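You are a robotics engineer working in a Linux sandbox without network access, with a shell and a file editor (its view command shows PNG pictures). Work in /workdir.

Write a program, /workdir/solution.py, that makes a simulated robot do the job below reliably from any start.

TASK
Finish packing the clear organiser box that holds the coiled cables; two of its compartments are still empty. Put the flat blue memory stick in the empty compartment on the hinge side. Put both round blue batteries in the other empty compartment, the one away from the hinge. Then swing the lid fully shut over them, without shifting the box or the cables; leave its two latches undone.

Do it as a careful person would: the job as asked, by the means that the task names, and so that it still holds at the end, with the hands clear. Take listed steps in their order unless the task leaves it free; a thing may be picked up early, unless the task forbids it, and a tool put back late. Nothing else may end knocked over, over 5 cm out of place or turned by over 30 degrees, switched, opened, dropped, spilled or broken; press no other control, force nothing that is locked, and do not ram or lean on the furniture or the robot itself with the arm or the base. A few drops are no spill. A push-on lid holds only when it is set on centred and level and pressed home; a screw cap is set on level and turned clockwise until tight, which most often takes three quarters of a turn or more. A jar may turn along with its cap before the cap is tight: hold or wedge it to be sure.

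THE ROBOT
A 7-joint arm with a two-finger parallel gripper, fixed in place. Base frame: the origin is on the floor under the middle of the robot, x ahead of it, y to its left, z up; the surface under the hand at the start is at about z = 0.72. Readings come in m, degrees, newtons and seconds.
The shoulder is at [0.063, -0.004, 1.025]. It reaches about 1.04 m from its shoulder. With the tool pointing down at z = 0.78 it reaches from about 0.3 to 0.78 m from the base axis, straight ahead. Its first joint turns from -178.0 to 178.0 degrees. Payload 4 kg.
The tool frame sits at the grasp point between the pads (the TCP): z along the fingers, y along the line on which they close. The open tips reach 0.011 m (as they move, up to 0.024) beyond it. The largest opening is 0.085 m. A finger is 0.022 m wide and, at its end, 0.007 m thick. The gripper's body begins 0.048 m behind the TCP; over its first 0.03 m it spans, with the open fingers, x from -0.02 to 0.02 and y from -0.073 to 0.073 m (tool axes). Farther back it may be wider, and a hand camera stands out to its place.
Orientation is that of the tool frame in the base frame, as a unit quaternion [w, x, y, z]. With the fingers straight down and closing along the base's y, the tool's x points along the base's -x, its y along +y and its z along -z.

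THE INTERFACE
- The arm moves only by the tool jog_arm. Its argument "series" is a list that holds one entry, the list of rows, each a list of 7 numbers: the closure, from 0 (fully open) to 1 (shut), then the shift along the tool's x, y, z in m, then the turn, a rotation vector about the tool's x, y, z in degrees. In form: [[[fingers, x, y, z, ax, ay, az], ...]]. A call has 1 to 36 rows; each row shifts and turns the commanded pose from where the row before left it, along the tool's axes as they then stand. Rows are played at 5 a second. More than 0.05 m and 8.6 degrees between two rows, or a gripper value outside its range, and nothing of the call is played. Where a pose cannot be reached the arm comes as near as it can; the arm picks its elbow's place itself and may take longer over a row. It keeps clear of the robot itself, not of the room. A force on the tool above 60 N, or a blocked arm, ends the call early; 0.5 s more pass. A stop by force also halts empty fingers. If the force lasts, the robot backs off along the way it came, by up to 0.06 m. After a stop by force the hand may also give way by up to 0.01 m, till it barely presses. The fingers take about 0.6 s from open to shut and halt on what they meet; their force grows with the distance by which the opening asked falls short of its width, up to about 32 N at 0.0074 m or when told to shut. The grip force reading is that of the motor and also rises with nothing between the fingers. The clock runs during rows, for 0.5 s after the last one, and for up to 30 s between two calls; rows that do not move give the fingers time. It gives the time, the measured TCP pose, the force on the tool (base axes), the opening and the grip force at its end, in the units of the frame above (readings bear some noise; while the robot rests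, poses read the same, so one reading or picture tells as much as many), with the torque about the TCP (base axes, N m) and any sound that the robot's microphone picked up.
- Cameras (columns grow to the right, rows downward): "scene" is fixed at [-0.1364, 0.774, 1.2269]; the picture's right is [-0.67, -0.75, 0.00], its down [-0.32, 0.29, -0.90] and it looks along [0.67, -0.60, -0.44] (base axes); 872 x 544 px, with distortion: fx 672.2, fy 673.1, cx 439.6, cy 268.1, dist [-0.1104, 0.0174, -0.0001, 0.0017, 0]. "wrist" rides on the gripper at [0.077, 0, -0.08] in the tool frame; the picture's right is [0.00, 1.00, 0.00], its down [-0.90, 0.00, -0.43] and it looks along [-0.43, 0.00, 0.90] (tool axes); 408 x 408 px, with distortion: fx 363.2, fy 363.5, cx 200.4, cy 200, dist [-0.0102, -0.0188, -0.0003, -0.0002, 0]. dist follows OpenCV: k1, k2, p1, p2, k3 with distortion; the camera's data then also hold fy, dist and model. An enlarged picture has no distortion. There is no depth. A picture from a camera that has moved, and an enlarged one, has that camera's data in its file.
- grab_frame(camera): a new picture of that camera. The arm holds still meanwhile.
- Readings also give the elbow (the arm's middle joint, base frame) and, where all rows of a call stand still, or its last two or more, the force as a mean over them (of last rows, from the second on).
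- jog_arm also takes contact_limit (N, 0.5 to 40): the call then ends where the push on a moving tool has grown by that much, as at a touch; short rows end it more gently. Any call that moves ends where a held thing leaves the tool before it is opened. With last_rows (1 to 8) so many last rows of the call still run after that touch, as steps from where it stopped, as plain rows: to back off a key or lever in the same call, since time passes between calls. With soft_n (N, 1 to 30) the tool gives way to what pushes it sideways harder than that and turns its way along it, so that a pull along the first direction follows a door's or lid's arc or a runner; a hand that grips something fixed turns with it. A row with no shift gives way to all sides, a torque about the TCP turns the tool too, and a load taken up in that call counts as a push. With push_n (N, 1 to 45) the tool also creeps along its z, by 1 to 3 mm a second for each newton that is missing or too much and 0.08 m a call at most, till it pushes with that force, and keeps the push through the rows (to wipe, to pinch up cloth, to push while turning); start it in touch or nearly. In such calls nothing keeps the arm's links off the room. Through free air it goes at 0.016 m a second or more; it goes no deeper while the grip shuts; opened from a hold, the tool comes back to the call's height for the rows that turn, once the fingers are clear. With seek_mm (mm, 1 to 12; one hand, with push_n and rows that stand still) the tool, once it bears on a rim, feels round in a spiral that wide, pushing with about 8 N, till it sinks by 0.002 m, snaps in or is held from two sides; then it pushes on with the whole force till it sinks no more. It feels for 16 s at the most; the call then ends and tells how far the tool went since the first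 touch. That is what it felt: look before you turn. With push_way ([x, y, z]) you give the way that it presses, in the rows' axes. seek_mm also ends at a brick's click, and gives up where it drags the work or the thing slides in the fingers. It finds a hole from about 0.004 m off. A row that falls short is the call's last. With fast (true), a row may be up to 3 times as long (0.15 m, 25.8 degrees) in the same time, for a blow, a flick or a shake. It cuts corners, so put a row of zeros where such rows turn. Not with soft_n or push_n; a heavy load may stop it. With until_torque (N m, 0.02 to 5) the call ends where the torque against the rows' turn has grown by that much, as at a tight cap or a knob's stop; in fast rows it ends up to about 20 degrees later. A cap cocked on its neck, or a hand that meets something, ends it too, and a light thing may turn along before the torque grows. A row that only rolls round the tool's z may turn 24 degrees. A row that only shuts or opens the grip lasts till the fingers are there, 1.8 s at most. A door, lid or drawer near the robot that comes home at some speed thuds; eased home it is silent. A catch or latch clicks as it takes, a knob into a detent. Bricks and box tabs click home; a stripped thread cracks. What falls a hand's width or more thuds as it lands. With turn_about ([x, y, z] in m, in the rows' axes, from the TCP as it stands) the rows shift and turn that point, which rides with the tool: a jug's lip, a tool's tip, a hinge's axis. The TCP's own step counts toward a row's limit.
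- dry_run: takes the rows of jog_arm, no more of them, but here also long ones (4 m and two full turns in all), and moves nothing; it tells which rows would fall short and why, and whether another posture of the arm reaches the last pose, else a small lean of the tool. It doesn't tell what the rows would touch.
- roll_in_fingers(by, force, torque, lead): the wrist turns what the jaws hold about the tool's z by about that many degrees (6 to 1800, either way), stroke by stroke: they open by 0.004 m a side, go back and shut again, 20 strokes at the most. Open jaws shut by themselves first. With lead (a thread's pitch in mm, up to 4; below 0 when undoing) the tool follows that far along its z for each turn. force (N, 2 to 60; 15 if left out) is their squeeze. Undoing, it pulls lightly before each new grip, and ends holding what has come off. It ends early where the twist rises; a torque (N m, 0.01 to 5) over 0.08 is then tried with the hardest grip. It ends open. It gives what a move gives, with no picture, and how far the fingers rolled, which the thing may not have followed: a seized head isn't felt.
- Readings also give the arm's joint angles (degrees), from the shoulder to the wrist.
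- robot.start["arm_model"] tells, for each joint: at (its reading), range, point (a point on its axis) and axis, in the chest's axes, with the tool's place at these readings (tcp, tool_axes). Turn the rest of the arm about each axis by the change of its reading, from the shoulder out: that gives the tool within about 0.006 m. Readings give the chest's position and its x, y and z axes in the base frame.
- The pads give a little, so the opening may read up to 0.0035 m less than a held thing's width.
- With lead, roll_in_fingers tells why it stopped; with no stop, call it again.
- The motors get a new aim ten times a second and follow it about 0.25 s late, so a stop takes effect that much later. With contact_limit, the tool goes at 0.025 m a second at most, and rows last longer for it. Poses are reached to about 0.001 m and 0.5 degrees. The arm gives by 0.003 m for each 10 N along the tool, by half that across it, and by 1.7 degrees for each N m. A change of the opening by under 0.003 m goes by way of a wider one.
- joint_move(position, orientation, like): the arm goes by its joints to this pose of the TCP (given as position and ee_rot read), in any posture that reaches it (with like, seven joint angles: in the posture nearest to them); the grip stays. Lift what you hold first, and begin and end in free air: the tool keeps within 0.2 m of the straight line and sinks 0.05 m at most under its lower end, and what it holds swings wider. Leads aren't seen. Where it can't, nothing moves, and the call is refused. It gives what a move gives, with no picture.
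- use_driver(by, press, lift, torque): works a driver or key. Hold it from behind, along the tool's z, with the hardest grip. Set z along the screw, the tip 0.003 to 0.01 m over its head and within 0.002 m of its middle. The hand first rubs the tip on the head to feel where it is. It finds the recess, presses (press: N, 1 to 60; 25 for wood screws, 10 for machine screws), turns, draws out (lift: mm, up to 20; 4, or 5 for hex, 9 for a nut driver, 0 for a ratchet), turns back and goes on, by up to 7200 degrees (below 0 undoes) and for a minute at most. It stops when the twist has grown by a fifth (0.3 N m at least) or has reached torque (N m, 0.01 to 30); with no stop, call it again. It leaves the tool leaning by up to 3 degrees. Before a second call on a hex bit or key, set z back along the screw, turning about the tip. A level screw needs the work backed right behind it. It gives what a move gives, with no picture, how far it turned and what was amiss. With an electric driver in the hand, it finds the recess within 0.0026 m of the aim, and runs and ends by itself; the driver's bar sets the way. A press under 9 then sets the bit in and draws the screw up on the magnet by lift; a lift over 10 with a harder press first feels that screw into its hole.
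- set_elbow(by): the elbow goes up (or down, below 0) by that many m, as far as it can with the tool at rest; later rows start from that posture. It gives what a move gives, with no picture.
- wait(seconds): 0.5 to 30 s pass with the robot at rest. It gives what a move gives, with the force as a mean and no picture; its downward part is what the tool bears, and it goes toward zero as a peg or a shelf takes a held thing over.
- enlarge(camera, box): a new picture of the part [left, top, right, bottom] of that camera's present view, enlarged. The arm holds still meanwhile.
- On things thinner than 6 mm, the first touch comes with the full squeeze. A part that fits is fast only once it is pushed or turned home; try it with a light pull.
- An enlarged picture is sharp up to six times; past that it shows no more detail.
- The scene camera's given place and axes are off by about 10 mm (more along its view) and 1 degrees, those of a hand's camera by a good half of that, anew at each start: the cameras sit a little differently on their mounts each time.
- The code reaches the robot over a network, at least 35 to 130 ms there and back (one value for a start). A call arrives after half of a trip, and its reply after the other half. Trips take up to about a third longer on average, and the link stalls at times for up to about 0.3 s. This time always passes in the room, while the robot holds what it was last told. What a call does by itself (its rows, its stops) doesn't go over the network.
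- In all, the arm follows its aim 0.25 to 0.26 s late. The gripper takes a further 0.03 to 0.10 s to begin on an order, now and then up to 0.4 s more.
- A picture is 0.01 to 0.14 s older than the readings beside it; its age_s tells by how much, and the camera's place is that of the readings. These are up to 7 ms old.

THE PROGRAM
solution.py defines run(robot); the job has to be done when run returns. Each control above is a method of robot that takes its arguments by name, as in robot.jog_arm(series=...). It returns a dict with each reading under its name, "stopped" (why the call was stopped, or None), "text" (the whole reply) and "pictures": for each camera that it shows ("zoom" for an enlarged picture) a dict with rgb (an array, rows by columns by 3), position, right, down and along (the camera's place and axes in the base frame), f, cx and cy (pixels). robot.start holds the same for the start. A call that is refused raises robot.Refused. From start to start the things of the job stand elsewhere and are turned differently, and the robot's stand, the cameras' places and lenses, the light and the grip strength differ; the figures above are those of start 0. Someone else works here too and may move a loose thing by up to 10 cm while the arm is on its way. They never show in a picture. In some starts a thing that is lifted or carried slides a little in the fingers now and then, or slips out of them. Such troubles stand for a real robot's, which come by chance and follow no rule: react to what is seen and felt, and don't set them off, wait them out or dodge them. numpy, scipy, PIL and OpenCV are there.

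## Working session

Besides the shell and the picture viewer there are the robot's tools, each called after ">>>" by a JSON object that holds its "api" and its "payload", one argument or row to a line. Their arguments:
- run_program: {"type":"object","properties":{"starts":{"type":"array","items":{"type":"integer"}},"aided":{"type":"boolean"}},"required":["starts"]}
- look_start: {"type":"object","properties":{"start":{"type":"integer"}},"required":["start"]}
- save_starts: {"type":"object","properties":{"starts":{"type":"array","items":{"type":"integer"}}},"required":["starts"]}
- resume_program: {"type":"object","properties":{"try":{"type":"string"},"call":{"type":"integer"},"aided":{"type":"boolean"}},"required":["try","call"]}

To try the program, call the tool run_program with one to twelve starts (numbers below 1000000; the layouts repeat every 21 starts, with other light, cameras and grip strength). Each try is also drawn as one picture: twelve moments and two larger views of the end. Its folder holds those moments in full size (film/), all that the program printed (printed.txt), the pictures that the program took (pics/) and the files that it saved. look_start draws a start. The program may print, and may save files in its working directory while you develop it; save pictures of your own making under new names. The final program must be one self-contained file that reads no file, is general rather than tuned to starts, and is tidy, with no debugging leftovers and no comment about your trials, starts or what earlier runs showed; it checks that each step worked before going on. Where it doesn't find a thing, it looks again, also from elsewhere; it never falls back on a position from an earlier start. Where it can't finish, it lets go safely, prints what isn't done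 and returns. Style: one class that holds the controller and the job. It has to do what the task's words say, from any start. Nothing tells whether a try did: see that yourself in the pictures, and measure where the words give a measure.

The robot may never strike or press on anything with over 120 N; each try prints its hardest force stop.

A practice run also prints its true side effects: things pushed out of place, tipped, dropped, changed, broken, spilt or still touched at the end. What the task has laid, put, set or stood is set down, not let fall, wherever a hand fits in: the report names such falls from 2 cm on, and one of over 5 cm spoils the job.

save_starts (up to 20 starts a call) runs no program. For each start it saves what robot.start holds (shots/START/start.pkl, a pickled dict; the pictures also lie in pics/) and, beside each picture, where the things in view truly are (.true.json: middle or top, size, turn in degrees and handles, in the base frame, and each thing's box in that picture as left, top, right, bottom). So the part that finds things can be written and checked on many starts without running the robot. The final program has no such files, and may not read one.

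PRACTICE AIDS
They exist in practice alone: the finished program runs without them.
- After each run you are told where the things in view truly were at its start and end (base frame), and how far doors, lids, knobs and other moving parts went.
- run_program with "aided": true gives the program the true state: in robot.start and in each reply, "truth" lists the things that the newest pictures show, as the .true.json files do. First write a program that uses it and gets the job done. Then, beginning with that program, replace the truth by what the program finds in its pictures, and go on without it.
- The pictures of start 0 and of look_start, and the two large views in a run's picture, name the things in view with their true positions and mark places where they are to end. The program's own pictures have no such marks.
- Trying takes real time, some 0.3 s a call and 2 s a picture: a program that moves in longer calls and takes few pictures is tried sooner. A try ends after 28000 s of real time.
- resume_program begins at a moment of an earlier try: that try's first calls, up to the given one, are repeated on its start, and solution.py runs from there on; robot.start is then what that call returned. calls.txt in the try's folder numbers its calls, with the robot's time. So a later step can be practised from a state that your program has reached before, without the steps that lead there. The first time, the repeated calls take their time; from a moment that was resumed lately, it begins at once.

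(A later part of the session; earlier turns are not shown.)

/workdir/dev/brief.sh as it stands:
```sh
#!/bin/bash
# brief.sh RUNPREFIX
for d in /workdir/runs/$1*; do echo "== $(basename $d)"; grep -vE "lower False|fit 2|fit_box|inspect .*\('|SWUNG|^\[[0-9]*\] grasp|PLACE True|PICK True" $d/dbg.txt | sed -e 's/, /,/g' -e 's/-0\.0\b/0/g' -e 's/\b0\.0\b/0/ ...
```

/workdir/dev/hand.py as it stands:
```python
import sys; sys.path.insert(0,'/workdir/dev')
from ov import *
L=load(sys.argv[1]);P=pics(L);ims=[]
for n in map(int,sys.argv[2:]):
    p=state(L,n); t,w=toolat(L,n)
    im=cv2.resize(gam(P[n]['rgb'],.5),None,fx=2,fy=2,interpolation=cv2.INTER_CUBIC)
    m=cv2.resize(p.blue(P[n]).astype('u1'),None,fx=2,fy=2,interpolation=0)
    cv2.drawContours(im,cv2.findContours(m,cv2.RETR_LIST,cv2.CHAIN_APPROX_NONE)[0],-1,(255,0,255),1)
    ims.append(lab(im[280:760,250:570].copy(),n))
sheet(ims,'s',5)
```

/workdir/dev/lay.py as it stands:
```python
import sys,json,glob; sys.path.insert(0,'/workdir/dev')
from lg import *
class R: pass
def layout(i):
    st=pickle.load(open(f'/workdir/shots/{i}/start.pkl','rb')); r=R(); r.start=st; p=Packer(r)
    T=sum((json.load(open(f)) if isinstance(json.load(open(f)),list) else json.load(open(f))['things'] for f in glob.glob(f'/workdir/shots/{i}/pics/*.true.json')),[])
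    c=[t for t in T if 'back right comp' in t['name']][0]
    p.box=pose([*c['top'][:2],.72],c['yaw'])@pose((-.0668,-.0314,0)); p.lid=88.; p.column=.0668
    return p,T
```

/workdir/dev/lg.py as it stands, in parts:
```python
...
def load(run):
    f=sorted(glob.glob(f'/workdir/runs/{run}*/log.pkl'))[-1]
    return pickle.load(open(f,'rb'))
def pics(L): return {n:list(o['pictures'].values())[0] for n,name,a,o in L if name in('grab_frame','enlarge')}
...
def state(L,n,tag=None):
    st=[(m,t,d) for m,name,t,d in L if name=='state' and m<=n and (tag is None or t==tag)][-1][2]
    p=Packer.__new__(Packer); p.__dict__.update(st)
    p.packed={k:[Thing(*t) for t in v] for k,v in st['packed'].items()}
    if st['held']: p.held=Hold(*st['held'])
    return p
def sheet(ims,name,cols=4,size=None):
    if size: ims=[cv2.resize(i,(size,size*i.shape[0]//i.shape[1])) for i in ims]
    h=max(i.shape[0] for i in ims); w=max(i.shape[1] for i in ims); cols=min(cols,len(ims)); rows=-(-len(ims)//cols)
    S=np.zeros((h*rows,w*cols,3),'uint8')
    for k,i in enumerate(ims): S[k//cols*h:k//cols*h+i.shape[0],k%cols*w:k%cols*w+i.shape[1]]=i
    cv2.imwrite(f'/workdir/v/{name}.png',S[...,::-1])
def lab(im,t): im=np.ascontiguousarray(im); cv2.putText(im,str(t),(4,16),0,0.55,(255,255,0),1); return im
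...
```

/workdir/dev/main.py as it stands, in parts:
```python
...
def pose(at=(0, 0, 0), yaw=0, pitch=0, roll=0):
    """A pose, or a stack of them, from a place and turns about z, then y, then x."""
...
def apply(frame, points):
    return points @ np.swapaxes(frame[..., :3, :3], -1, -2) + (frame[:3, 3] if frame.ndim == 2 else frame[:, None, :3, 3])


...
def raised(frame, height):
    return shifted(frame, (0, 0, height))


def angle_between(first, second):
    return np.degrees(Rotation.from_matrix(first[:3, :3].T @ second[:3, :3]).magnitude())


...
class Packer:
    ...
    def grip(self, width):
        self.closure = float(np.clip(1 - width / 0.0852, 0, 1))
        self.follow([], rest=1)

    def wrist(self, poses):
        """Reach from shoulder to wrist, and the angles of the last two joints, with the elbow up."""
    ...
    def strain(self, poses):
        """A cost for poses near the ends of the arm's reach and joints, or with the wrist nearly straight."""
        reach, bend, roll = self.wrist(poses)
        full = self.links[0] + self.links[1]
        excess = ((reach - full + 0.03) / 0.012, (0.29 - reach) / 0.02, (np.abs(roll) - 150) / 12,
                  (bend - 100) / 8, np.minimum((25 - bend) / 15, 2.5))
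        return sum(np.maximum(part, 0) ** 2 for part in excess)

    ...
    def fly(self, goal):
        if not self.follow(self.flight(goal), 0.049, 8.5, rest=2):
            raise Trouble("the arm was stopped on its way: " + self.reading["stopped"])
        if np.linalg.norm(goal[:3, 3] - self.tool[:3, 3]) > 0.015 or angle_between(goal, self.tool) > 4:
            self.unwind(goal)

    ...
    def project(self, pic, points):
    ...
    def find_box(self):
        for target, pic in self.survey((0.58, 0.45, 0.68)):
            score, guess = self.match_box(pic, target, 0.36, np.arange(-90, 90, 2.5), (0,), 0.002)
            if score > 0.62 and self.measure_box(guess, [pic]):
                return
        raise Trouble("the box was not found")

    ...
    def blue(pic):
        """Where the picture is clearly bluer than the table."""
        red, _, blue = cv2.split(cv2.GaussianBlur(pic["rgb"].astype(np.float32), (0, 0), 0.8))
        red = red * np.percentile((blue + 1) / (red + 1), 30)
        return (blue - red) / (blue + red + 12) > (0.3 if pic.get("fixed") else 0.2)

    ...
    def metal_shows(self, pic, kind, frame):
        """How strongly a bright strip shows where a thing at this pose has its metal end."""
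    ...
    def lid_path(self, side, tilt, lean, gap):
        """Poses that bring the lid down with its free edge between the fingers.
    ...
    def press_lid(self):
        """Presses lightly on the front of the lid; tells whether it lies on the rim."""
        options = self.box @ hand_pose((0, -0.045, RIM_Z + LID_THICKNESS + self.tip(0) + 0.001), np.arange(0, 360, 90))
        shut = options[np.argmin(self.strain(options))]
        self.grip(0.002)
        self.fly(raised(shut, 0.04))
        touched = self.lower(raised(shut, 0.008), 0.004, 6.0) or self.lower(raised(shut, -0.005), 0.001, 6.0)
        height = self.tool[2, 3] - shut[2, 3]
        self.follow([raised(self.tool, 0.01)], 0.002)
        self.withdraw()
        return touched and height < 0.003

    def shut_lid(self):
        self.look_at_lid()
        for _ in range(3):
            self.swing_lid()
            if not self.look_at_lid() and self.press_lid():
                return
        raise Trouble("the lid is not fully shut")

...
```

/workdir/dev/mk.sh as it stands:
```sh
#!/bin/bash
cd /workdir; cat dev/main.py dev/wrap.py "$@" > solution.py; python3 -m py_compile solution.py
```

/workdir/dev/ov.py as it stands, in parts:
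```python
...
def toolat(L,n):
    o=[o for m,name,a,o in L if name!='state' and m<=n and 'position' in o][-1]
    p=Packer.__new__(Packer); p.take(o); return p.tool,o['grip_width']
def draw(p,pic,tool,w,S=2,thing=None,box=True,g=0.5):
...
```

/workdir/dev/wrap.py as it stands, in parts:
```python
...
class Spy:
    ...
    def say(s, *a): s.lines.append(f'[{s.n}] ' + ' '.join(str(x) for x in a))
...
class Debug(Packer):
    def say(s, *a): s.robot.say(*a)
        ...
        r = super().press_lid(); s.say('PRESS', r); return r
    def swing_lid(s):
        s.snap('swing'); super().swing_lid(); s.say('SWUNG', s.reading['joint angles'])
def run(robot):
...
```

```bash
cd /workdir && cat > /tmp/l1.py <<'EOF'
import sys; sys.path.insert(0,'/workdir/dev')
from lay import *
for i in range(20):
    p,T=layout(i); out=[]
    az=np.degrees(np.arctan2(p.box[1,3],p.box[0,3]-.063)); yaw=np.degrees(np.arctan2(p.box[1,0],p.box[0,0]))
    for tilt in (60,50,40,30):
        best=None
        for side in (0,180):
            for lean in (0,-16,16,-32,32,-45,45):
                path=p.lid_path(side,tilt,lean,.046); r,b,ro=p.wrist(path); s=p.strain(path).max()+(lean/40)**2
                if best is None or s<best[0]: best=(s,side,lean,r.min(),r.max(),b.min(),b.max(),abs(ro).max())
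        out.append('%d: %.1f s%d l%d r%.2f-%.2f b%.0f..%.0f q%.0f'%(tilt,*best))
    print(i,'r%.2f az%.0f rel%.0f'%(np.hypot(p.box[0,3]-.063,p.box[1,3]),az,(yaw+90-az+180)%360-180),' | '.join(out[:3]))
EOF
python3 /tmp/l1.py
```

```text
0 r0.60 az62 rel-17 60: 3.7 s180 l-45 r0.50-0.72 b70..104 q61 | 50: 0.6 s180 l-32 r0.45-0.70 b55..92 q60 | 40: 0.6 s180 l-32 r0.47-0.70 b53..92 q60
1 r0.52 az79 rel11 60: 1.3 s0 l-45 r0.42-0.64 b64..86 q65 | 50: 1.3 s0 l-45 r0.42-0.64 b64..86 q50 | 40: 0.6 s0 l-32 r0.38-0.62 b49..76 q54
2 r0.61 az42 rel-42 60: 0.2 s180 l-16 r0.50-0.70 b56..92 q55 | 50: 0.2 s180 l-16 r0.51-0.70 b56..92 q45 | 40: 0.0 s180 l0 r0.45-0.66 b34..70 q51
3 r0.45 az72 rel18 60: 0.6 s0 l-32 r0.33-0.56 b52..72 q84 | 50: 0.6 s0 l-32 r0.34-0.56 b52..72 q69 | 40: 0.6 s0 l-32 r0.35-0.56 b51..72 q51
4 r0.52 az95 rel-5 60: 1.3 s180 l-45 r0.37-0.61 b60..80 q73 | 50: 1.3 s180 l-45 r0.38-0.61 b60..80 q58 | 40: 1.3 s180 l-45 r0.40-0.61 b58..80 q49
5 r0.56 az91 rel-1 60: 6.9 s0 l32 r0.33-0.64 b-70..74 q177 | 50: 6.4 s0 l16 r0.29-0.63 b-59..67 q177 | 40: 1.3 s0 l-45 r0.42-0.64 b57..80 q57
6 r0.51 az75 rel15 60: 1.3 s0 l-45 r0.43-0.64 b67..88 q62 | 50: 0.6 s0 l-32 r0.37-0.62 b52..78 q61 | 40: 0.6 s0 l-32 r0.39-0.62 b51..78 q51
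7 r0.57 az81 rel9 60: 1.3 s0 l-45 r0.44-0.68 b64..91 q60 | 50: 1.3 s0 l-45 r0.45-0.68 b64..91 q56 | 40: 0.6 s0 l-32 r0.42-0.66 b48..82 q60
8 r0.55 az75 rel15 60: 1.3 s0 l-45 r0.45-0.67 b67..92 q58 | 50: 0.6 s0 l-32 r0.40-0.65 b52..82 q56 | 40: 0.6 s0 l-32 r0.42-0.65 b51..82 q54
9 r0.61 az68 rel22 60: 3.4 s0 l-32 r0.48-0.72 b60..102 q60 | 50: 3.4 s0 l-32 r0.49-0.72 b60..102 q60 | 40: 0.2 s0 l-16 r0.44-0.70 b39..85 q61
10 r0.56 az67 rel23 60: 0.6 s0 l-32 r0.44-0.68 b59..90 q61 | 50: 0.6 s0 l-32 r0.45-0.68 b59..90 q52 | 40: 0.2 s0 l-16 r0.40-0.65 b39..76 q57
11 r0.62 az77 rel13 60: 6.2 s0 l0 r0.32-0.68 b-68..75 q140 | 50: 2.6 s0 l-32 r0.45-0.72 b52..97 q66 | 40: 2.6 s0 l-32 r0.48-0.72 b51..97 q66
12 r0.52 az81 rel9 60: 1.3 s0 l-45 r0.40-0.63 b63..84 q67 | 50: 1.3 s0 l-45 r0.41-0.63 b63..84 q52 | 40: 0.6 s0 l-32 r0.37-0.61 b48..75 q54
13 r0.62 az66 rel24 60: 6.2 s180 l0 r0.35-0.67 b-62..73 q172 | 50: 6.2 s180 l0 r0.37-0.67 b-45..73 q172 | 40: 0.2 s0 l-16 r0.45-0.70 b40..88 q60
14 r0.58 az81 rel9 60: 1.3 s0 l-45 r0.45-0.69 b64..92 q59 | 50: 1.3 s0 l-45 r0.46-0.69 b64..92 q58 | 40: 0.6 s0 l-32 r0.42-0.67 b48..83 q61
15 r0.56 az90 rel-0 60: 6.9 s0 l32 r0.32-0.64 b-70..74 q177 | 50: 6.4 s0 l16 r0.29-0.63 b-59..67 q177 | 40: 1.3 s0 l-45 r0.42-0.64 b57..81 q57
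16 r0.57 az88 rel2 60: 6.9 s0 l-32 r0.33-0.64 b-69..75 q149 | 50: 6.4 s180 l16 r0.29-0.63 b-58..68 q178 | 40: 1.3 s0 l-45 r0.43-0.65 b58..83 q56
17 r0.57 az83 rel7 60: 1.3 s0 l-45 r0.43-0.67 b62..88 q63 | 50: 1.3 s0 l-45 r0.44-0.67 b62..88 q56 | 40: 1.3 s0 l-45 r0.46-0.67 b60..88 q56
18 r0.58 az78 rel12 60: 1.3 s0 l-45 r0.46-0.69 b66..95 q57 | 50: 1.3 s0 l-45 r0.47-0.69 b66..95 q57 | 40: 0.6 s0 l-32 r0.43-0.68 b50..85 q59
19 r0.56 az90 rel-0 60: 6.9 s0 l-32 r0.32-0.63 b-71..73 q148 | 50: 6.4 s180 l16 r0.29-0.63 b-59..67 q177 | 40: 1.3 s0 l-45 r0.42-0.64 b57..81 q57
```

```bash
cd /workdir && cat > dev/x_lid.py <<'EOF'
def custom(job):
    job.find_box(); job.shut_lid()
EOF
python3 - <<'EOF'
import re
s=open('/workdir/dev/main.py').read()
s=s.replace("self.grip(0.002)\n        self.fly(raised(shut, 0.04))","self.grip(0.008)\n        self.fly(raised(shut, 0.04))")
open('/workdir/dev/main.py','w').write(s)
w=open('/workdir/dev/wrap.py').read()
w=w.replace("    def swing_lid(s):","""    def lid_path(s, *a):
        p = super().lid_path(*a); s.paths = getattr(s, 'paths', []) + [(a, p[-1])]; return p
    def swing_lid(s):""").replace("s.say('SWUNG', s.reading['joint angles'])","s.say('SWUNG', min(s.paths, key=lambda o: angle_between(o[1], s.tool))[0], s.reading['joint angles']); s.paths = []")
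open('/workdir/dev/wrap.py','w').write(w)
EOF
dev/mk.sh dev/x_lid.py; sed -i 's/|SWUNG//' dev/brief.sh
```

```text
(no output)
```

>>> {"api": "run_program", "payload": {
  "starts": [5,7,2,11],
  "aided": true
}}

```text
start 5: the program ran to its end; ended at 100 s after 49 calls; force stops 0; side effects: none; picture: runs/018_start5/film.png
truly, at the start (base frame, m): usb stick middle [0.417, 0.361, 0.724], turned -131.0 degrees; organiser box back right compartment top [0.123, 0.596, 0.722], turned 0.0 degrees; aa battery middle [0.122, 0.683, 0.727], turned -84.0 degrees; organiser box front right compartment top [0.123, 0.533, 0.722], turned 0.0 degrees; aa battery middle [0.49, 0.352, 0.727], turned -76.0 degrees; organiser box lid middle [0.056, 0.635, 0.813], turned to 87.9 degrees (shut 0.0, open 200.0); marker pen middle [0.156, 0.375, 0.729], turned 0.0 degrees; right organiser box latch middle [0.112, 0.629, 0.887], turned to 88.0 degrees (shut 0.0, open 110.0); coiled ivory cable small plug middle [0.066, 0.509, 0.734], turned -92.0 degrees
truly, at the end (base frame, m): usb stick middle [0.417, 0.361, 0.724], turned -131.0 degrees; organiser box back right compartment top [0.123, 0.598, 0.722], turned 0.0 degrees; aa battery middle [0.122, 0.683, 0.727], turned -84.0 degrees; organiser box front right compartment top [0.123, 0.535, 0.722], turned 0.0 degrees; aa battery middle [0.49, 0.352, 0.727], turned -76.0 degrees; organiser box lid middle [0.056, 0.566, 0.753], turned to -0.0 degrees (shut 0.0, open 200.0); right organiser box latch middle [0.112, 0.492, 0.75], turned to 88.0 degrees (shut 0.0, open 110.0); left organiser box latch middle [0.0, 0.493, 0.75], turned to 88.0 degrees (shut 0.0, open 110.0); coiled ivory cable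 small plug middle [0.066, 0.51, 0.734], turned -93.0 degrees; coiled ivory cable wide plug middle [0.061, 0.552, 0.734], turned -68.0 degrees; coiled ivory cable middle [0.053, 0.533, 0.727]; front left coiled white cable wide plug middle [-0.012, 0.52, 0.734], turned 122.0 degrees; back middle coiled white cable wide plug middle [0.062, 0.585, 0.734], turned 131.0 degrees; clear organiser box middle [0.056, 0.564, 0.733], turned 0.0 degrees; front left coiled white cable middle [-0.009, 0.537, 0.727]; back middle coiled white cable small plug middle [0.037, 0.613, 0.738], turned 124.0 degrees
truly, parts that move: organiser box lid turns from 0 (shut) to 200 (open) degrees: 87.9 at the start, -0 to 87.9 on the way, -0 at the end; right organiser box latch turns from 0 (shut) to 110 (open) degrees: 88 at the start, 88 to 88 on the way, 88 at the end; left organiser box latch turns from 0 (shut) to 110 (open) degrees: 88 at the start, 88 to 88 on the way, 88 at the end

start 7: the program ran to its end; ended at 100 s after 50 calls; force stops 0; side effects: none; picture: runs/018_start7/film.png
truly, at the start (base frame, m): usb stick middle [0.49, 0.55, 0.724], turned 3.0 degrees; organiser box back right compartment top [0.217, 0.598, 0.722], turned 0.0 degrees; aa battery middle [0.356, 0.531, 0.727], turned -27.0 degrees; organiser box front right compartment top [0.217, 0.536, 0.722], turned 0.0 degrees; aa battery middle [0.586, 0.468, 0.727], turned 51.0 degrees; organiser box lid middle [0.15, 0.637, 0.813], turned to 87.9 degrees (shut 0.0, open 200.0); marker pen middle [0.25, 0.377, 0.729], turned 0.0 degrees; right organiser box latch middle [0.206, 0.631, 0.887], turned to 88.0 degrees (shut 0.0, open 110.0); coiled ivory cable small plug middle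 [0.161, 0.511, 0.735], turned -92.0 degrees; left organiser box latch middle [0.094, 0.631, 0.887], turned to 88.0 degrees (shut 0.0, open 110.0); coiled ivory cable middle [0.147, 0.534, 0.727]; coiled ivory cable wide plug middle [0.156, 0.553, 0.734], turned -68.0 degrees
truly, at the end (base frame, m): usb stick middle [0.49, 0.55, 0.724], turned 3.0 degrees; organiser box back right compartment top [0.217, 0.599, 0.722], turned 0.0 degrees; aa battery middle [0.356, 0.531, 0.727], turned -27.0 degrees; organiser box front right compartment top [0.217, 0.536, 0.722], turned 0.0 degrees; aa battery middle [0.586, 0.468, 0.727], turned 51.0 degrees; organiser box lid middle [0.15, 0.567, 0.753], turned to -0.0 degrees (shut 0.0, open 200.0); left organiser box latch middle [0.094, 0.494, 0.75], turned to 88.0 degrees (shut 0.0, open 110.0); right organiser box latch middle [0.206, 0.494, 0.75], turned to 88.0 degrees (shut 0.0, open 110.0); coiled ivory cable small plug middle [0.161, 0.511, 0.735], turned -92.0 degrees; coiled ivory cable wide plug middle [0.156, 0.553, 0.734], turned -67.0 degrees; coiled ivory cable middle [0.147, 0.534, 0.727]; back middle coiled white cable wide plug middle [0.157, 0.586, 0.735], turned 133.0 degrees; clear organiser box middle [0.15, 0.565, 0.733], turned 0.0 degrees; front left coiled white cable wide plug middle [0.083, 0.522, 0.733], turned 125.0 degrees; back middle coiled white cable small plug middle [0.131, 0.612, 0.737], turned 128.0 degrees; front left coiled white cable middle [0.085, 0.538, 0.727]
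truly, parts that move: organiser box lid turns from 0 (shut) to 200 (open) degrees: 87.9 at the start, -0 to 87.9 on the way, -0 at the end; right organiser box latch turns from 0 (shut) to 110 (open) degrees: 88 at the start, 88 to 88 on the way, 88 at the end; left organiser box latch turns from 0 (shut) to 110 (open) degrees: 88 at the start, 88 to 88 on the way, 88 at the end

start 2: the program ran to its end; ended at 100 s after 49 calls; force stops 0; side effects: none; picture: runs/018_start2/film.png
truly, at the start (base frame, m): usb stick middle [0.597, 0.071, 0.724], turned 1.0 degrees; organiser box back right compartment top [0.547, 0.335, 0.722], turned -90.0 degrees; aa battery middle [0.662, 0.138, 0.727], turned -87.0 degrees; organiser box front right compartment top [0.484, 0.335, 0.722], turned -90.0 degrees; aa battery middle [0.425, 0.22, 0.727], turned 26.0 degrees; organiser box lid middle [0.585, 0.402, 0.813], turned to 87.7 degrees (shut 0.0, open 200.0); right organiser box latch middle [0.579, 0.346, 0.887], turned to 88.0 degrees (shut 0.0, open 110.0); marker pen middle [0.325, 0.302, 0.729], turned -90.0 degrees; left organiser box latch middle [0.579, 0.458, 0.887], turned to 88.0 degrees (shut 0.0, open 110.0)
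truly, at the end (base frame, m): usb stick middle [0.597, 0.071, 0.724], turned 1.0 degrees; organiser box back right compartment top [0.547, 0.335, 0.722], turned -90.0 degrees; aa battery middle [0.662, 0.138, 0.727], turned -87.0 degrees; organiser box front right compartment top [0.484, 0.335, 0.722], turned -90.0 degrees; aa battery middle [0.425, 0.22, 0.727], turned 26.0 degrees; organiser box lid middle [0.516, 0.402, 0.753], turned to -0.0 degrees (shut 0.0, open 200.0); coiled ivory cable wide plug middle [0.503, 0.403, 0.747], turned -133.0 degrees; left organiser box latch middle [0.442, 0.457, 0.75], turned to 88.0 degrees (shut 0.0, open 110.0); right organiser box latch middle [0.442, 0.345, 0.75], turned to 88.0 degrees (shut 0.0, open 110.0); coiled ivory cable small plug middle [0.46, 0.393, 0.733], turned 176.0 degrees; coiled ivory cable middle [0.483, 0.402, 0.727]; back middle coiled white cable wide plug middle [0.534, 0.397, 0.734], turned 42.0 degrees; clear organiser box middle [0.514, 0.402, 0.733], turned -90.0 degrees; front left coiled white cable wide plug middle [0.468, 0.47, 0.734], turned 30.0 degrees; front left coiled white cable middle [0.486, 0.466, 0.727]; back left coiled white cable wide plug middle [0.548, 0.453, 0.735], turned 128.0 degrees
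truly, parts that move: organiser box lid turns from 0 (shut) to 200 (open) degrees: 87.7 at the start, -0 to 87.7 on the way, -0 at the end; right organiser box latch turns from 0 (shut) to 110 (open) degrees: 88 at the start, 88 to 88 on the way, 88 at the end; left organiser box latch turns from 0 (shut) to 110 (open) degrees: 88 at the start, 88 to 88 on the way, 88 at the end

start 11: the program ran to its end; ended at 102 s after 53 calls; force stops 0; side effects: none; picture: runs/018_start11/film.png
truly, at the start (base frame, m): usb stick middle [0.271, 0.35, 0.724], turned 105.0 degrees; organiser box back right compartment top [0.267, 0.641, 0.722], turned 0.0 degrees; aa battery middle [0.465, 0.474, 0.727], turned 2.0 degrees; organiser box front right compartment top [0.267, 0.578, 0.722], turned 0.0 degrees; aa battery middle [0.609, 0.489, 0.727], turned -17.0 degrees; organiser box lid middle [0.2, 0.68, 0.813], turned to 87.7 degrees (shut 0.0, open 200.0)
truly, at the end (base frame, m): usb stick middle [0.271, 0.35, 0.724], turned 105.0 degrees; organiser box back right compartment top [0.267, 0.64, 0.722], turned 0.0 degrees; aa battery middle [0.465, 0.474, 0.727], turned 2.0 degrees; organiser box front right compartment top [0.267, 0.577, 0.722], turned 0.0 degrees; aa battery middle [0.609, 0.489, 0.727], turned -17.0 degrees; organiser box lid middle [0.2, 0.609, 0.753], turned to -0.0 degrees (shut 0.0, open 200.0); right organiser box latch middle [0.256, 0.535, 0.75], turned to 88.0 degrees (shut 0.0, open 110.0); left organiser box latch middle [0.144, 0.535, 0.75], turned to 88.0 degrees (shut 0.0, open 110.0); coiled ivory cable small plug middle [0.21, 0.553, 0.734], turned -93.0 degrees; coiled ivory cable wide plug middle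 [0.205, 0.595, 0.734], turned -69.0 degrees; coiled ivory cable middle [0.197, 0.576, 0.727]; back middle coiled white cable wide plug middle [0.207, 0.627, 0.734], turned 134.0 degrees; clear organiser box middle [0.2, 0.607, 0.733], turned 0.0 degrees; front left coiled white cable wide plug middle [0.133, 0.562, 0.734], turned 123.0 degrees; back middle coiled white cable small plug middle [0.181, 0.654, 0.74], turned 125.0 degrees; front left coiled white cable middle [0.135, 0.579, 0.727]
truly, parts that move: organiser box lid turns from 0 (shut) to 200 (open) degrees: 87.7 at the start, -0 to 87.7 on the way, -0 at the end; left organiser box latch turns from 0 (shut) to 110 (open) degrees: 88 at the start, 88 to 88 on the way, 88 at the end; right organiser box latch turns from 0 (shut) to 110 (open) degrees: 88 at the start, 88 to 88 on the way, 88 at the end
```

```bash
cd /workdir && dev/brief.sh 018 | grep -v measure_box; sed -n 38,48p runs/018_start5/calls.txt | cut -c1-150
```

```text
== 018_start11
[5] JOINT_MOVE
[19] lid [ 0.53 88.  ]
[19] lid [ 0.09 74.  ]
[26] lid [ 0.42 88.  ]
[34] MOVED clear organiser box ([0.2,0.608,0.733],0) ([0.2,0.609,0.733],0)
[34] SOUND ['heard: thud']
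[38] SWUNG (0,30,-16,0.046) [33.9,33.8,-39.0,101.9,-12.9,31.2,-49.9]
[43] lid [ 0.21 76.  ]
[49] MOVED clear organiser box ([0.2,0.609,0.733],0) ([0.2,0.607,0.733],0)
[50]   lower True [-0.8,0.7,5.4] 0.0079
[53] PRESS True
== 018_start2
[16] lid [ 0.45 88.  ]
[16] lid [ 0.1 74. ]
[23] lid [ 0.48 88.  ]
[29] MOVED clear organiser box ([0.513,0.402,0.733],-90.0) ([0.513,0.401,0.733],-90.0)
[30] MOVED clear organiser box ([0.513,0.401,0.733],-90.0) ([0.514,0.401,0.733],-90.0)
[31] SOUND ['heard: thud']
[34] SWUNG (180,60,-16,0.046) [74.1,43.7,-6.5,97.9,69.5,74.9,-41.6]
[39] lid [ 0.17 76.  ]
[46] MOVED clear organiser box ([0.514,0.401,0.733],-90.0) ([0.514,0.402,0.733],-90.0)
[46]   lower True [0.4,0,5.9] 0.0088
[49] PRESS True
== 018_start5
[16] lid [ 0.44 88.  ]
[16] lid [ 0.14 70.  ]
[23] lid [ 0.53 88.  ]
[30] MOVED clear organiser box ([0.056,0.563,0.733],0) ([0.056,0.564,0.733],0)
[30] SOUND ['heard: thud']
[34] SWUNG (0,30,-32,0.046) [25.1,43.5,-65.6,114.8,1.6,22.7,-67.9]
[39] lid [ 0.16 76.  ]
[46]   lower True [-0.8,-0.6,6.3] 0.0071
[49] PRESS True
== 018_start7
[16] lid [ 0.52 88.  ]
[16] lid [ 0.1 67. ]
[23] lid [ 0.56 88.  ]
[31] SOUND ['heard: thud']
[35] SWUNG (0,40,-32,0.046) [13.7,45.2,-59.6,114.1,-22.6,25.0,-27.8]
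[40] lid [ 0.2 76. ]
[47]   lower True [0.2,0.1,4.8] 0.0075
[50] PRESS True
38 83.0 s jog_arm
39 83.1 s grab_frame
40 84.5 s jog_arm
41 87.1 s jog_arm
42 88.6 s jog_arm
43 90.2 s jog_arm
44 91.8 s jog_arm
45 93.4 s jog_arm
46 95.2 s jog_arm
47 97.0 s jog_arm
48 98.2 s jog_arm
```

```bash
cd /workdir && cat dev/ov.py; grep -E "fit 1|PICK|release" runs/016_start4/dbg.txt | cut -c1-190 | head -30; python3 dev/lg.py 016_start4; python3 dev/lg.py 016_start8
```

```text
import sys; sys.path.insert(0,'/workdir/dev')
from lg import *
def toolat(L,n):
    o=[o for m,name,a,o in L if name!='state' and m<=n and 'position' in o][-1]
    p=Packer.__new__(Packer); p.take(o); return p.tool,o['grip_width']
def draw(p,pic,tool,w,S=2,thing=None,box=True,g=0.5):
    im=cv2.resize(gam(pic['rgb'],g),None,fx=S,fy=S,interpolation=cv2.INTER_CUBIC)
    def line(P,c,closed=False):
        uv=(p.project(pic,P)+.5)*S-.5
        cv2.polylines(im,[np.round(uv*16).astype('int32')],closed,c,1,cv2.LINE_AA,4)
    t=p.tip(w)
    for s in (-1,1):
        line(apply(tool,np.array([(.011,s*w/2,t),(.011,s*(w/2+.0065),t),(.011,s*(w/2+.0065),t-.0375),(.011,s*w/2,t-.0375)])),(255,255,0),True)
        line(apply(tool,np.array([(.011,s*w/2,t),(-.011,s*w/2,t),(-.011,s*w/2,t-.0375)])),(255,255,0))
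    if box:
        for y in (-RIM_Y,0,RIM_Y): line(apply(p.box,np.linspace((-RIM_X,y,RIM_Z),(RIM_X,y,RIM_Z),20)),(255,0,0))
        for x in (-RIM_X,-WEB_X,WEB_X,RIM_X): line(apply(p.box,np.linspace((x,-RIM_Y,RIM_Z),(x,RIM_Y,RIM_Z),20)),(255,0,0))
    if thing is not None:
        for ring in p.surface(thing[0]).reshape(-1,16,3): line(apply(thing[1],ring),(0,255,0),True)
    return im
[30]   fit 1 stick [-0.2, 0.2, 0.1] [0.4, -0.2] misfit 0.2
[38]   fit 1 stick [-0.3, -0.0, -0.1] [-0.0, -0.0] misfit 0.3
[39] PICK True 0.018 [44.0, 44.4, -19.6, 102.9, -15.0, 31.6, -87.1] t 73.6
[39] release 0.22 ([69.0, 31.4, 9.0], [132.5, -5.3, -3.0]) tool [-46.3, 26.9, -176.6] gaps [4.6, 10.2, 4.4] true-est [0.6, 0.0, 0.1] tilt 0 est 0
[42]   fit 1 stick [-0.3, -0.0, 2.8] [-0.3, -4.7] misfit 0.7
[44]   fit 1 stick [0.1, -0.0, 2.1] [-0.4, -3.9] misfit 0.8
[46]   fit 1 stick [0.0, -0.2, 2.1] [-0.4, -3.8] misfit 0.8
[46] release 0.46 ([68.3, 31.4, 10.6], [131.7, -9.0, -2.2]) tool [-47.1, 26.8, -177.5] gaps [4.9, 10.1, 4.3] true-est [-0.0, 0.7, -1.5] tilt 6 est 9
[80]   fit 1 battery [-1.7, 0.5, -1.2] [-0.4, -0.8] misfit 0.4
[88]   fit 1 battery [-0.4, 0.0, -0.0] [-0.0, -0.1] misfit 0.9
[89] PICK True 0.014 [54.7, 58.5, -35.7, 72.5, 34.8, 47.7, 1.9] t 142.8
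[89] release 2.08 ([66.8, -25.4, 9.1], [151.5, 0.0, -1.4]) tool [151.8, -11.9, 178.5] gaps [4.1, 32.0, 5.8] true-est [0.5, 0.3, 0.3] tilt 1 est 0
[92]   fit 1 battery [8.4, -0.1, -4.5] [-0.2, -57.1] misfit 0.6
[94]   fit 1 battery [8.4, -0.2, -4.6] [-0.1, -57.1] misfit 0.6
[96]   fit 1 battery [8.4, -0.0, -4.8] [-0.2, -57.5] misfit 0.7
[96] release 2.17 ([66.8, -25.4, 10.3], [180.0, -3.0, -8.9]) tool [171.7, 42.0, 168.2] gaps [4.0, 33.5, 6.2] true-est [-1.5, -0.3, 8.8] tilt 1 est 58
[96] release 2.17 ([66.8, -25.4, 10.3], [180.0, -3.0, -8.9]) tool [171.7, 42.0, 168.2] gaps [4.0, 33.5, 6.2] true-est [-1.5, -0.3, 8.8] tilt 1 est 58
[99]   fit 1 battery [-8.0, -0.5, 1.1] [0.6, 14.8] misfit 0.5
[101]   fit 1 battery [-9.1, -0.2, 0.6] [0.1, 14.2] misfit 0.6
[103]   fit 1 battery [-9.0, -0.2, 0.6] [0.1, 13.9] misfit 0.6
[103] release 1.81 ([66.8, -24.7, 9.1], [-177.0, 0.0, -7.4]) tool [178.6, 31.4, 171.5] gaps [4.1, 35.3, 6.2] true-est [5.5, -0.0, 10.4] tilt 56 est -10
[112] release 0.98 ([66.8, -21.7, 9.1], [-15.0, 0.0, 7.4]) tool [-10.2, 31.4, -171.1] gaps [4.0, 46.6, 5.5] true-est [5.2, 0.0, 9.9] tilt 45 est -0
[115]   fit 1 battery [-0.4, -0.5, 3.8] [-0.2, 21.0] misfit 0.5
[117]   fit 1 battery [-0.6, -0.7, 3.5] [0.4, 20.1] misfit 0.8
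[119]   fit 1 battery [-0.6, -0.7, 3.5] [0.4, 20.1] misfit 0.8
[119] release 1.3 ([68.3, -22.4, 10.4], [-4.5, 3.0, 13.5]) tool [-1.9, 14.3, -165.8] gaps [3.7, 43.7, 4.4] true-est [3.3, 1.0, 8.1] tilt 46 est -20
[155]   fit 1 battery [4.7, -0.1, -1.7] [-0.2, 1.6] misfit 0.8
[163]   fit 1 battery [0.7, -0.0, 0.2] [-0.0, 0.2] misfit 1.8
[164] PICK True 0.014 [25.4, 55.4, -41.3, 85.6, 55.6, 58.0, 72.9] t 262.8
[164] release 1.0 ([64.5, -34.6, 16.8], [-0.7, 0.0, 1.5]) tool [179.0, 12.2, 178.5] gaps [4.4, 32.5, 4.5] true-est [-0.8, 0.0, 0.3] tilt 1 est -0
[2, 4, 6, 8, 10, 12, 14, 16, 19, 20, 21, 23, 24, 30, 38, 42, 44, 46, 60, 61, 63, 64, 67, 69, 70, 71, 73, 74, 80, 88, 92, 94, 96, 99, 101, 103, 115, 117, 119, 134, 135, 137, 138, 141, 144, 145, 146, 148, 149, 155, 163, 167, 177, 179, 189, 191, 200, 202, 211, 213, 223, 225]
[2, 4, 6, 8, 10, 12, 14, 16, 18, 21, 22, 23, 25, 26, 32, 42, 46, 48, 50, 66, 67, 69, 70, 73, 74, 75, 77, 78, 84, 94, 98, 100, 102, 116, 117, 119, 120, 123, 126, 129, 132, 133, 134, 136, 137, 143, 150, 154, 156, 158, 161, 163, 165, 169, 171, 173, 189, 190, 192, 193, 196, 198, 213, 215]
```

```bash
cd /workdir && python3 dev/hand.py 016_start4 38 42 88 92 163
```

```text
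(no output)
```

View /workdir/v/s.png

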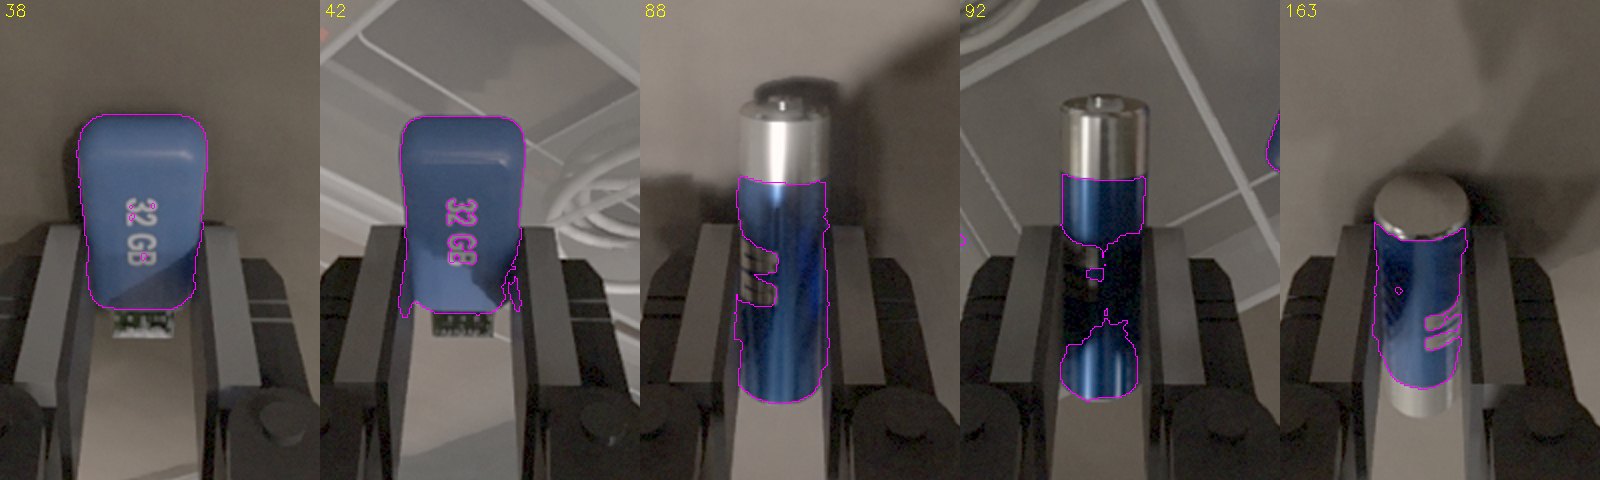

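```bash
cd /workdir && grep -E "fit 1|PICK|inspect|grasp" runs/016_start5/dbg.txt | cut -c1-150 | sed -n 8,26p; cat > dev/pre.py <<'EOF'
import sys; sys.path.insert(0,'/workdir/dev')
from ov import *
ims=[]
for a in sys.argv[1:]:
    r,n=a.split(':'); n=int(n); L=load(r);P=pics(L); p=state(L,n); t,w=toolat(L,n)
    T=[x for m,name,_,o in L if m==n and name!='state' for x in o['truth'] if x['name'] in('aa battery','usb stick')]
    x=min(T,key=lambda x:np.linalg.norm(x['centre']-t[:3,3])); kind='stick' if 'usb' in x['name'] else 'battery'
    f=pose(x['centre'],x['yaw']); 
    if p.metal_shows(P[n],kind,f)<p.metal_shows(P[n],kind,f@pose(yaw=180)): f=f@pose(yaw=180)
    im=draw(p,P[n],t,w,3,(kind,f),False)
    m=cv2.resize(p.blue(P[n]).astype('u1'),None,fx=3,fy=3,interpolation=0)
    cv2.drawContours(im,cv2.findContours(m,cv2.RETR_LIST,cv2.CHAIN_APPROX_NONE)[0],-1,(255,0,255),1)
    u,v=(p.project(P[n],f[:3,3])*3).astype(int); v=int(np.clip(v,220,1000)); u=int(np.clip(u,150,1070))
    ims.append(lab(im[v-220:v+220,u-150:u+150].copy(),a))
sheet(ims,'s',5)
EOF
python3 dev/lg.py 016_start5
```

```text
[58]   fit 1 stick [-2.3, 0.1, 3.1] [-0.5, -4.0] misfit 0.6
[60]   fit 1 stick [-2.4, 0.1, 3.1] [-0.5, -3.8] misfit 0.6
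[62]   fit 1 stick [-2.5, -0.1, 3.0] [-0.5, -3.7] misfit 0.6
[90] inspect [122.5, 677.5] ('battery', [121.7, 682.7, 725.5], [96.6, -0.0, 0.0])
[90] grasp [-7.0, -9.2, 20.6] [-180.0, -0.0, 156.0] 27.3 n 12 t 3.1
[96] PICK False 0.0271 [74.7, 76.7, 4.2, 24.7, -26.4, 88.7, -153.8] t 149.1
[106] inspect [122.4, 677.4] ('battery', [122.1, 682.7, 725.6], [96.6, -0.0, 0.0])
[106] grasp [-7.0, -9.2, 20.6] [-180.0, -0.0, 156.0] 27.3 n 12 t 2.9
[112] PICK False 0.0269 [74.8, 77.1, 4.7, 23.8, -26.7, 89.5, -154.1] t 175.3
[122] inspect [122.5, 677.5] ('battery', [121.5, 682.6, 725.6], [96.5, -0.0, 0.0])
[122] grasp [-7.0, -9.2, 20.6] [180.0, -0.0, 156.0] 27.3 n 12 t 2.8
[128] PICK False 0.0268 [74.8, 77.1, 4.9, 23.9, -26.9, 89.5, -154.0] t 201.3
[138] inspect [122.0, 677.3] ('battery', [121.8, 682.8, 725.6], [96.3, -0.0, 0.0])
[138] grasp [-7.0, -9.2, 20.6] [180.0, -0.0, 156.0] 27.3 n 12 t 2.8
[144] PICK False 0.0274 [74.9, 77.5, 4.9, 23.1, -26.9, 89.6, -154.5] t 227.6
[154] inspect [122.3, 677.6] ('battery', [121.9, 682.7, 725.6], [96.5, -0.0, 0.0])
[154] grasp [-7.0, -9.2, 20.6] [180.0, -0.0, 156.0] 27.3 n 12 t 4.8
[160] PICK False 0.0272 [75.3, 77.0, 6.7, 24.3, -28.2, 89.4, -153.8] t 254.8
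[170] inspect [122.1, 677.5] ('battery', [121.8, 683.0, 725.6], [96.4, -0.0, 0.0])
[2, 4, 6, 8, 10, 12, 14, 16, 18, 21, 23, 24, 25, 27, 28, 31, 34, 35, 36, 38, 39, 45, 54, 58, 60, 62, 78, 79, 81, 82, 85, 86, 87, 89, 90, 96, 101, 102, 103, 105, 106, 112, 117, 118, 119, 121, 122, 128, 133, 134, 135, 137, 138, 144, 149, 150, 151, 153, 154, 160, 165, 166, 167, 169, 170, 176, 181, 182, 183, 185, 186, 192, 197, 198, 199, 201, 202, 208]
```

```bash
cd /workdir && python3 dev/pre.py 016_start5:96 016_start4:80 016_start4:155 016_start4:163 016_start8:143
```

```text
(no output)
```

View /workdir/v/s.png

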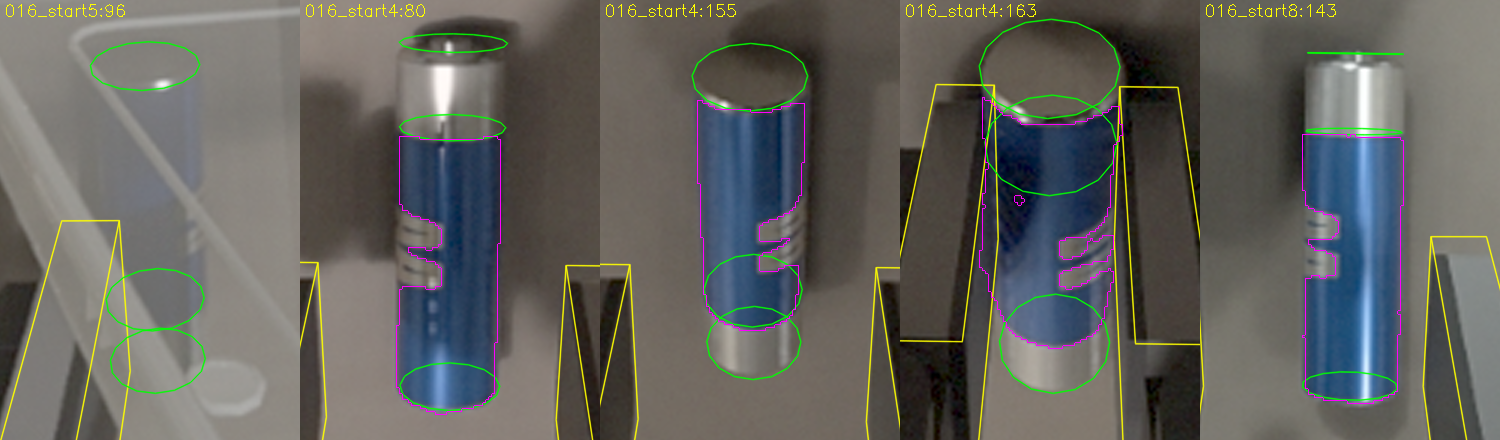

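View /workdir/runs/018_start5/film.png

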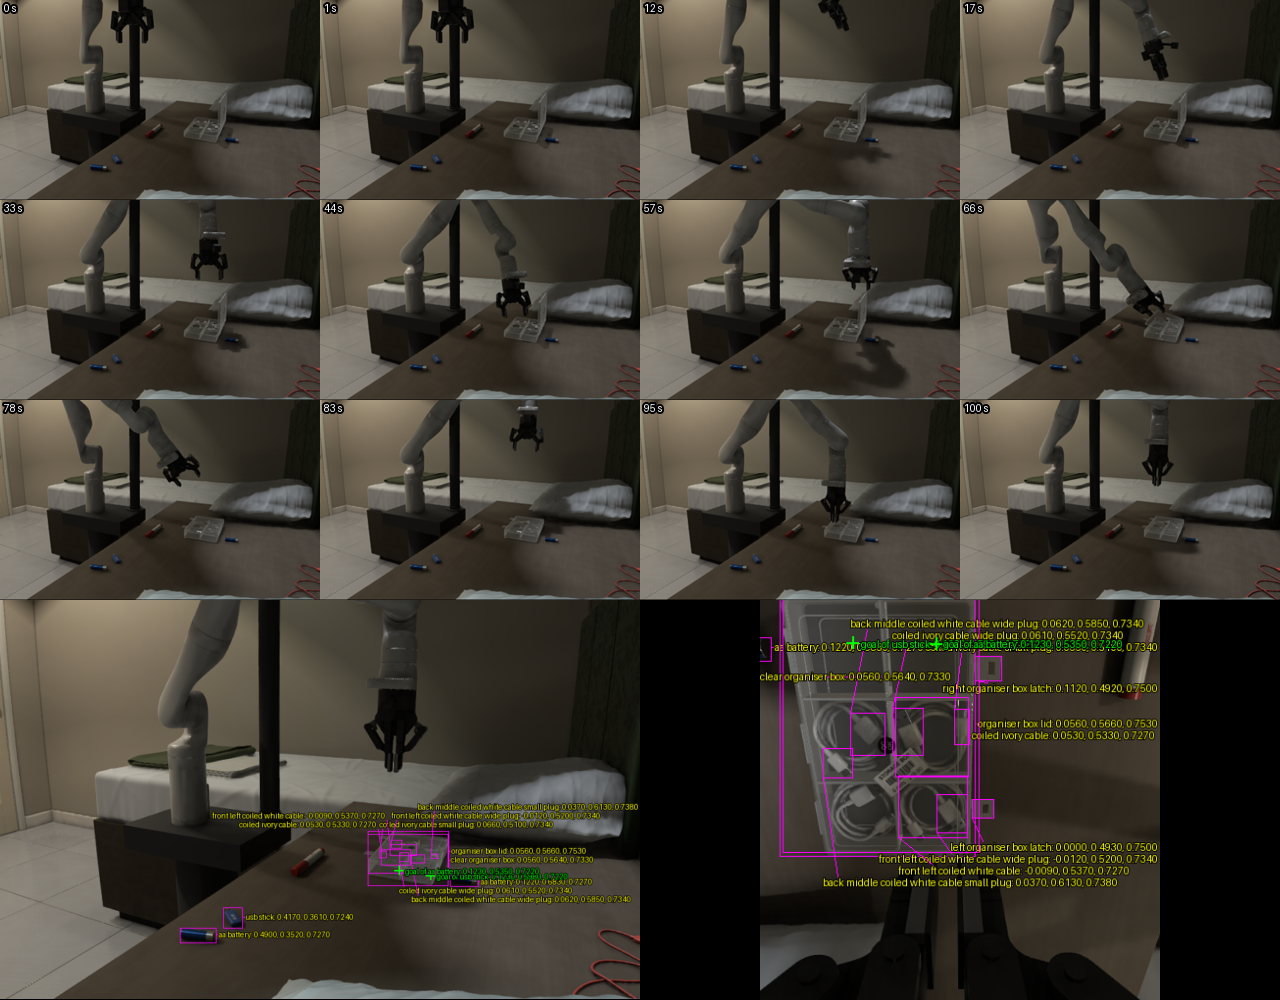

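```bash
cd /workdir && cat > /tmp/l2.py <<'EOF'
import sys; sys.path.insert(0,'/workdir/dev')
from lay import *
for i in range(20):
    p,T=layout(i); S={}
    for t in T:
        if t['name'] in('usb stick','aa battery','marker pen'): S[tuple(t['centre'])]=t
    inv=np.linalg.inv(p.box)
    print(i,' '.join('%s r%.2f (%.0f,%.0f|%.0f)'%(t['name'][:1],np.hypot(c[0]-.063,c[1]),*apply(inv,np.array(c))[:2]*1e3,(t['yaw']-np.degrees(np.arctan2(p.box[1,0],p.box[0,0]))+90)%180-90) for c,t in S.items()))
EOF
python3 /tmp/l2.py
```

```text
0 u r0.45 (81,-128|80) a r0.49 (230,-82|6) a r0.60 (525,-90|-29) m r0.39 (100,-190|0)
1 u r0.66 (446,-144|28) a r0.51 (205,-112|19) a r0.62 (351,-87|33) m r0.38 (100,-191|0)
2 u r0.54 (331,81|-89) a r0.61 (264,146|3) a r0.42 (182,-91|-64) m r0.40 (100,-191|-0)
3 u r0.60 (367,-96|74) a r0.40 (120,-119|-24) a r0.69 (301,106|43) m r0.34 (100,-191|0)
4 u r0.49 (207,-52|-42) a r0.66 (219,119|-84) a r0.56 (472,-145|-20)
5 u r0.51 (361,-204|49) a r0.69 (66,118|-84) a r0.55 (434,-213|-76) m r0.39 (100,-190|0)
6 u r0.68 (439,-137|41) a r0.48 (153,-118|51) a r0.77 (385,65|62) m r0.39 (100,-191|0)
7 u r0.70 (340,-17|3) a r0.61 (206,-36|-27) a r0.70 (436,-99|51) m r0.42 (100,-190|0)
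8 u r0.45 (85,-137|79) a r0.54 (186,-91|-17) a r0.84 (525,-14|33) m r0.41 (100,-191|0)
9 u r0.64 (334,-270|-4) a r0.52 (52,-124|67) a r0.65 (247,-120|3) m r0.50 (100,-190|0)
10 u r0.39 (45,-225|3) a r0.69 (148,71|61) a r0.58 (147,-65|-85) m r0.46 (100,-190|0)
11 u r0.41 (71,-260|-75) a r0.62 (265,-136|2) a r0.73 (409,-121|-17)
12 u r0.60 (392,-144|47) a r0.65 (121,101|28) a r0.55 (170,-30|39) m r0.37 (100,-190|0)
13 u r0.74 (332,-104|-76) a r0.63 (283,-235|39) a r0.80 (298,15|34)
14 u r0.74 (217,97|83) a r0.73 (308,36|84) a r0.63 (324,-96|29)
15 u r0.47 (268,-178|-32) a r0.45 (156,-136|-38) a r0.43 (298,-246|-88)
16 u r0.57 (452,-246|9) a r0.57 (259,-66|-52) a r0.66 (458,-101|22) m r0.39 (100,-191|0)
17 u r0.52 (301,-197|73) a r0.57 (152,-39|-44) a r0.66 (273,-2|88)
18 u r0.57 (222,-113|-66) a r0.73 (211,80|-20) a r0.75 (494,-140|-38)
19 u r0.58 (422,-171|-76) a r0.69 (353,25|-32) a r0.50 (159,-95|-1) m r0.39 (100,-190|0)
```

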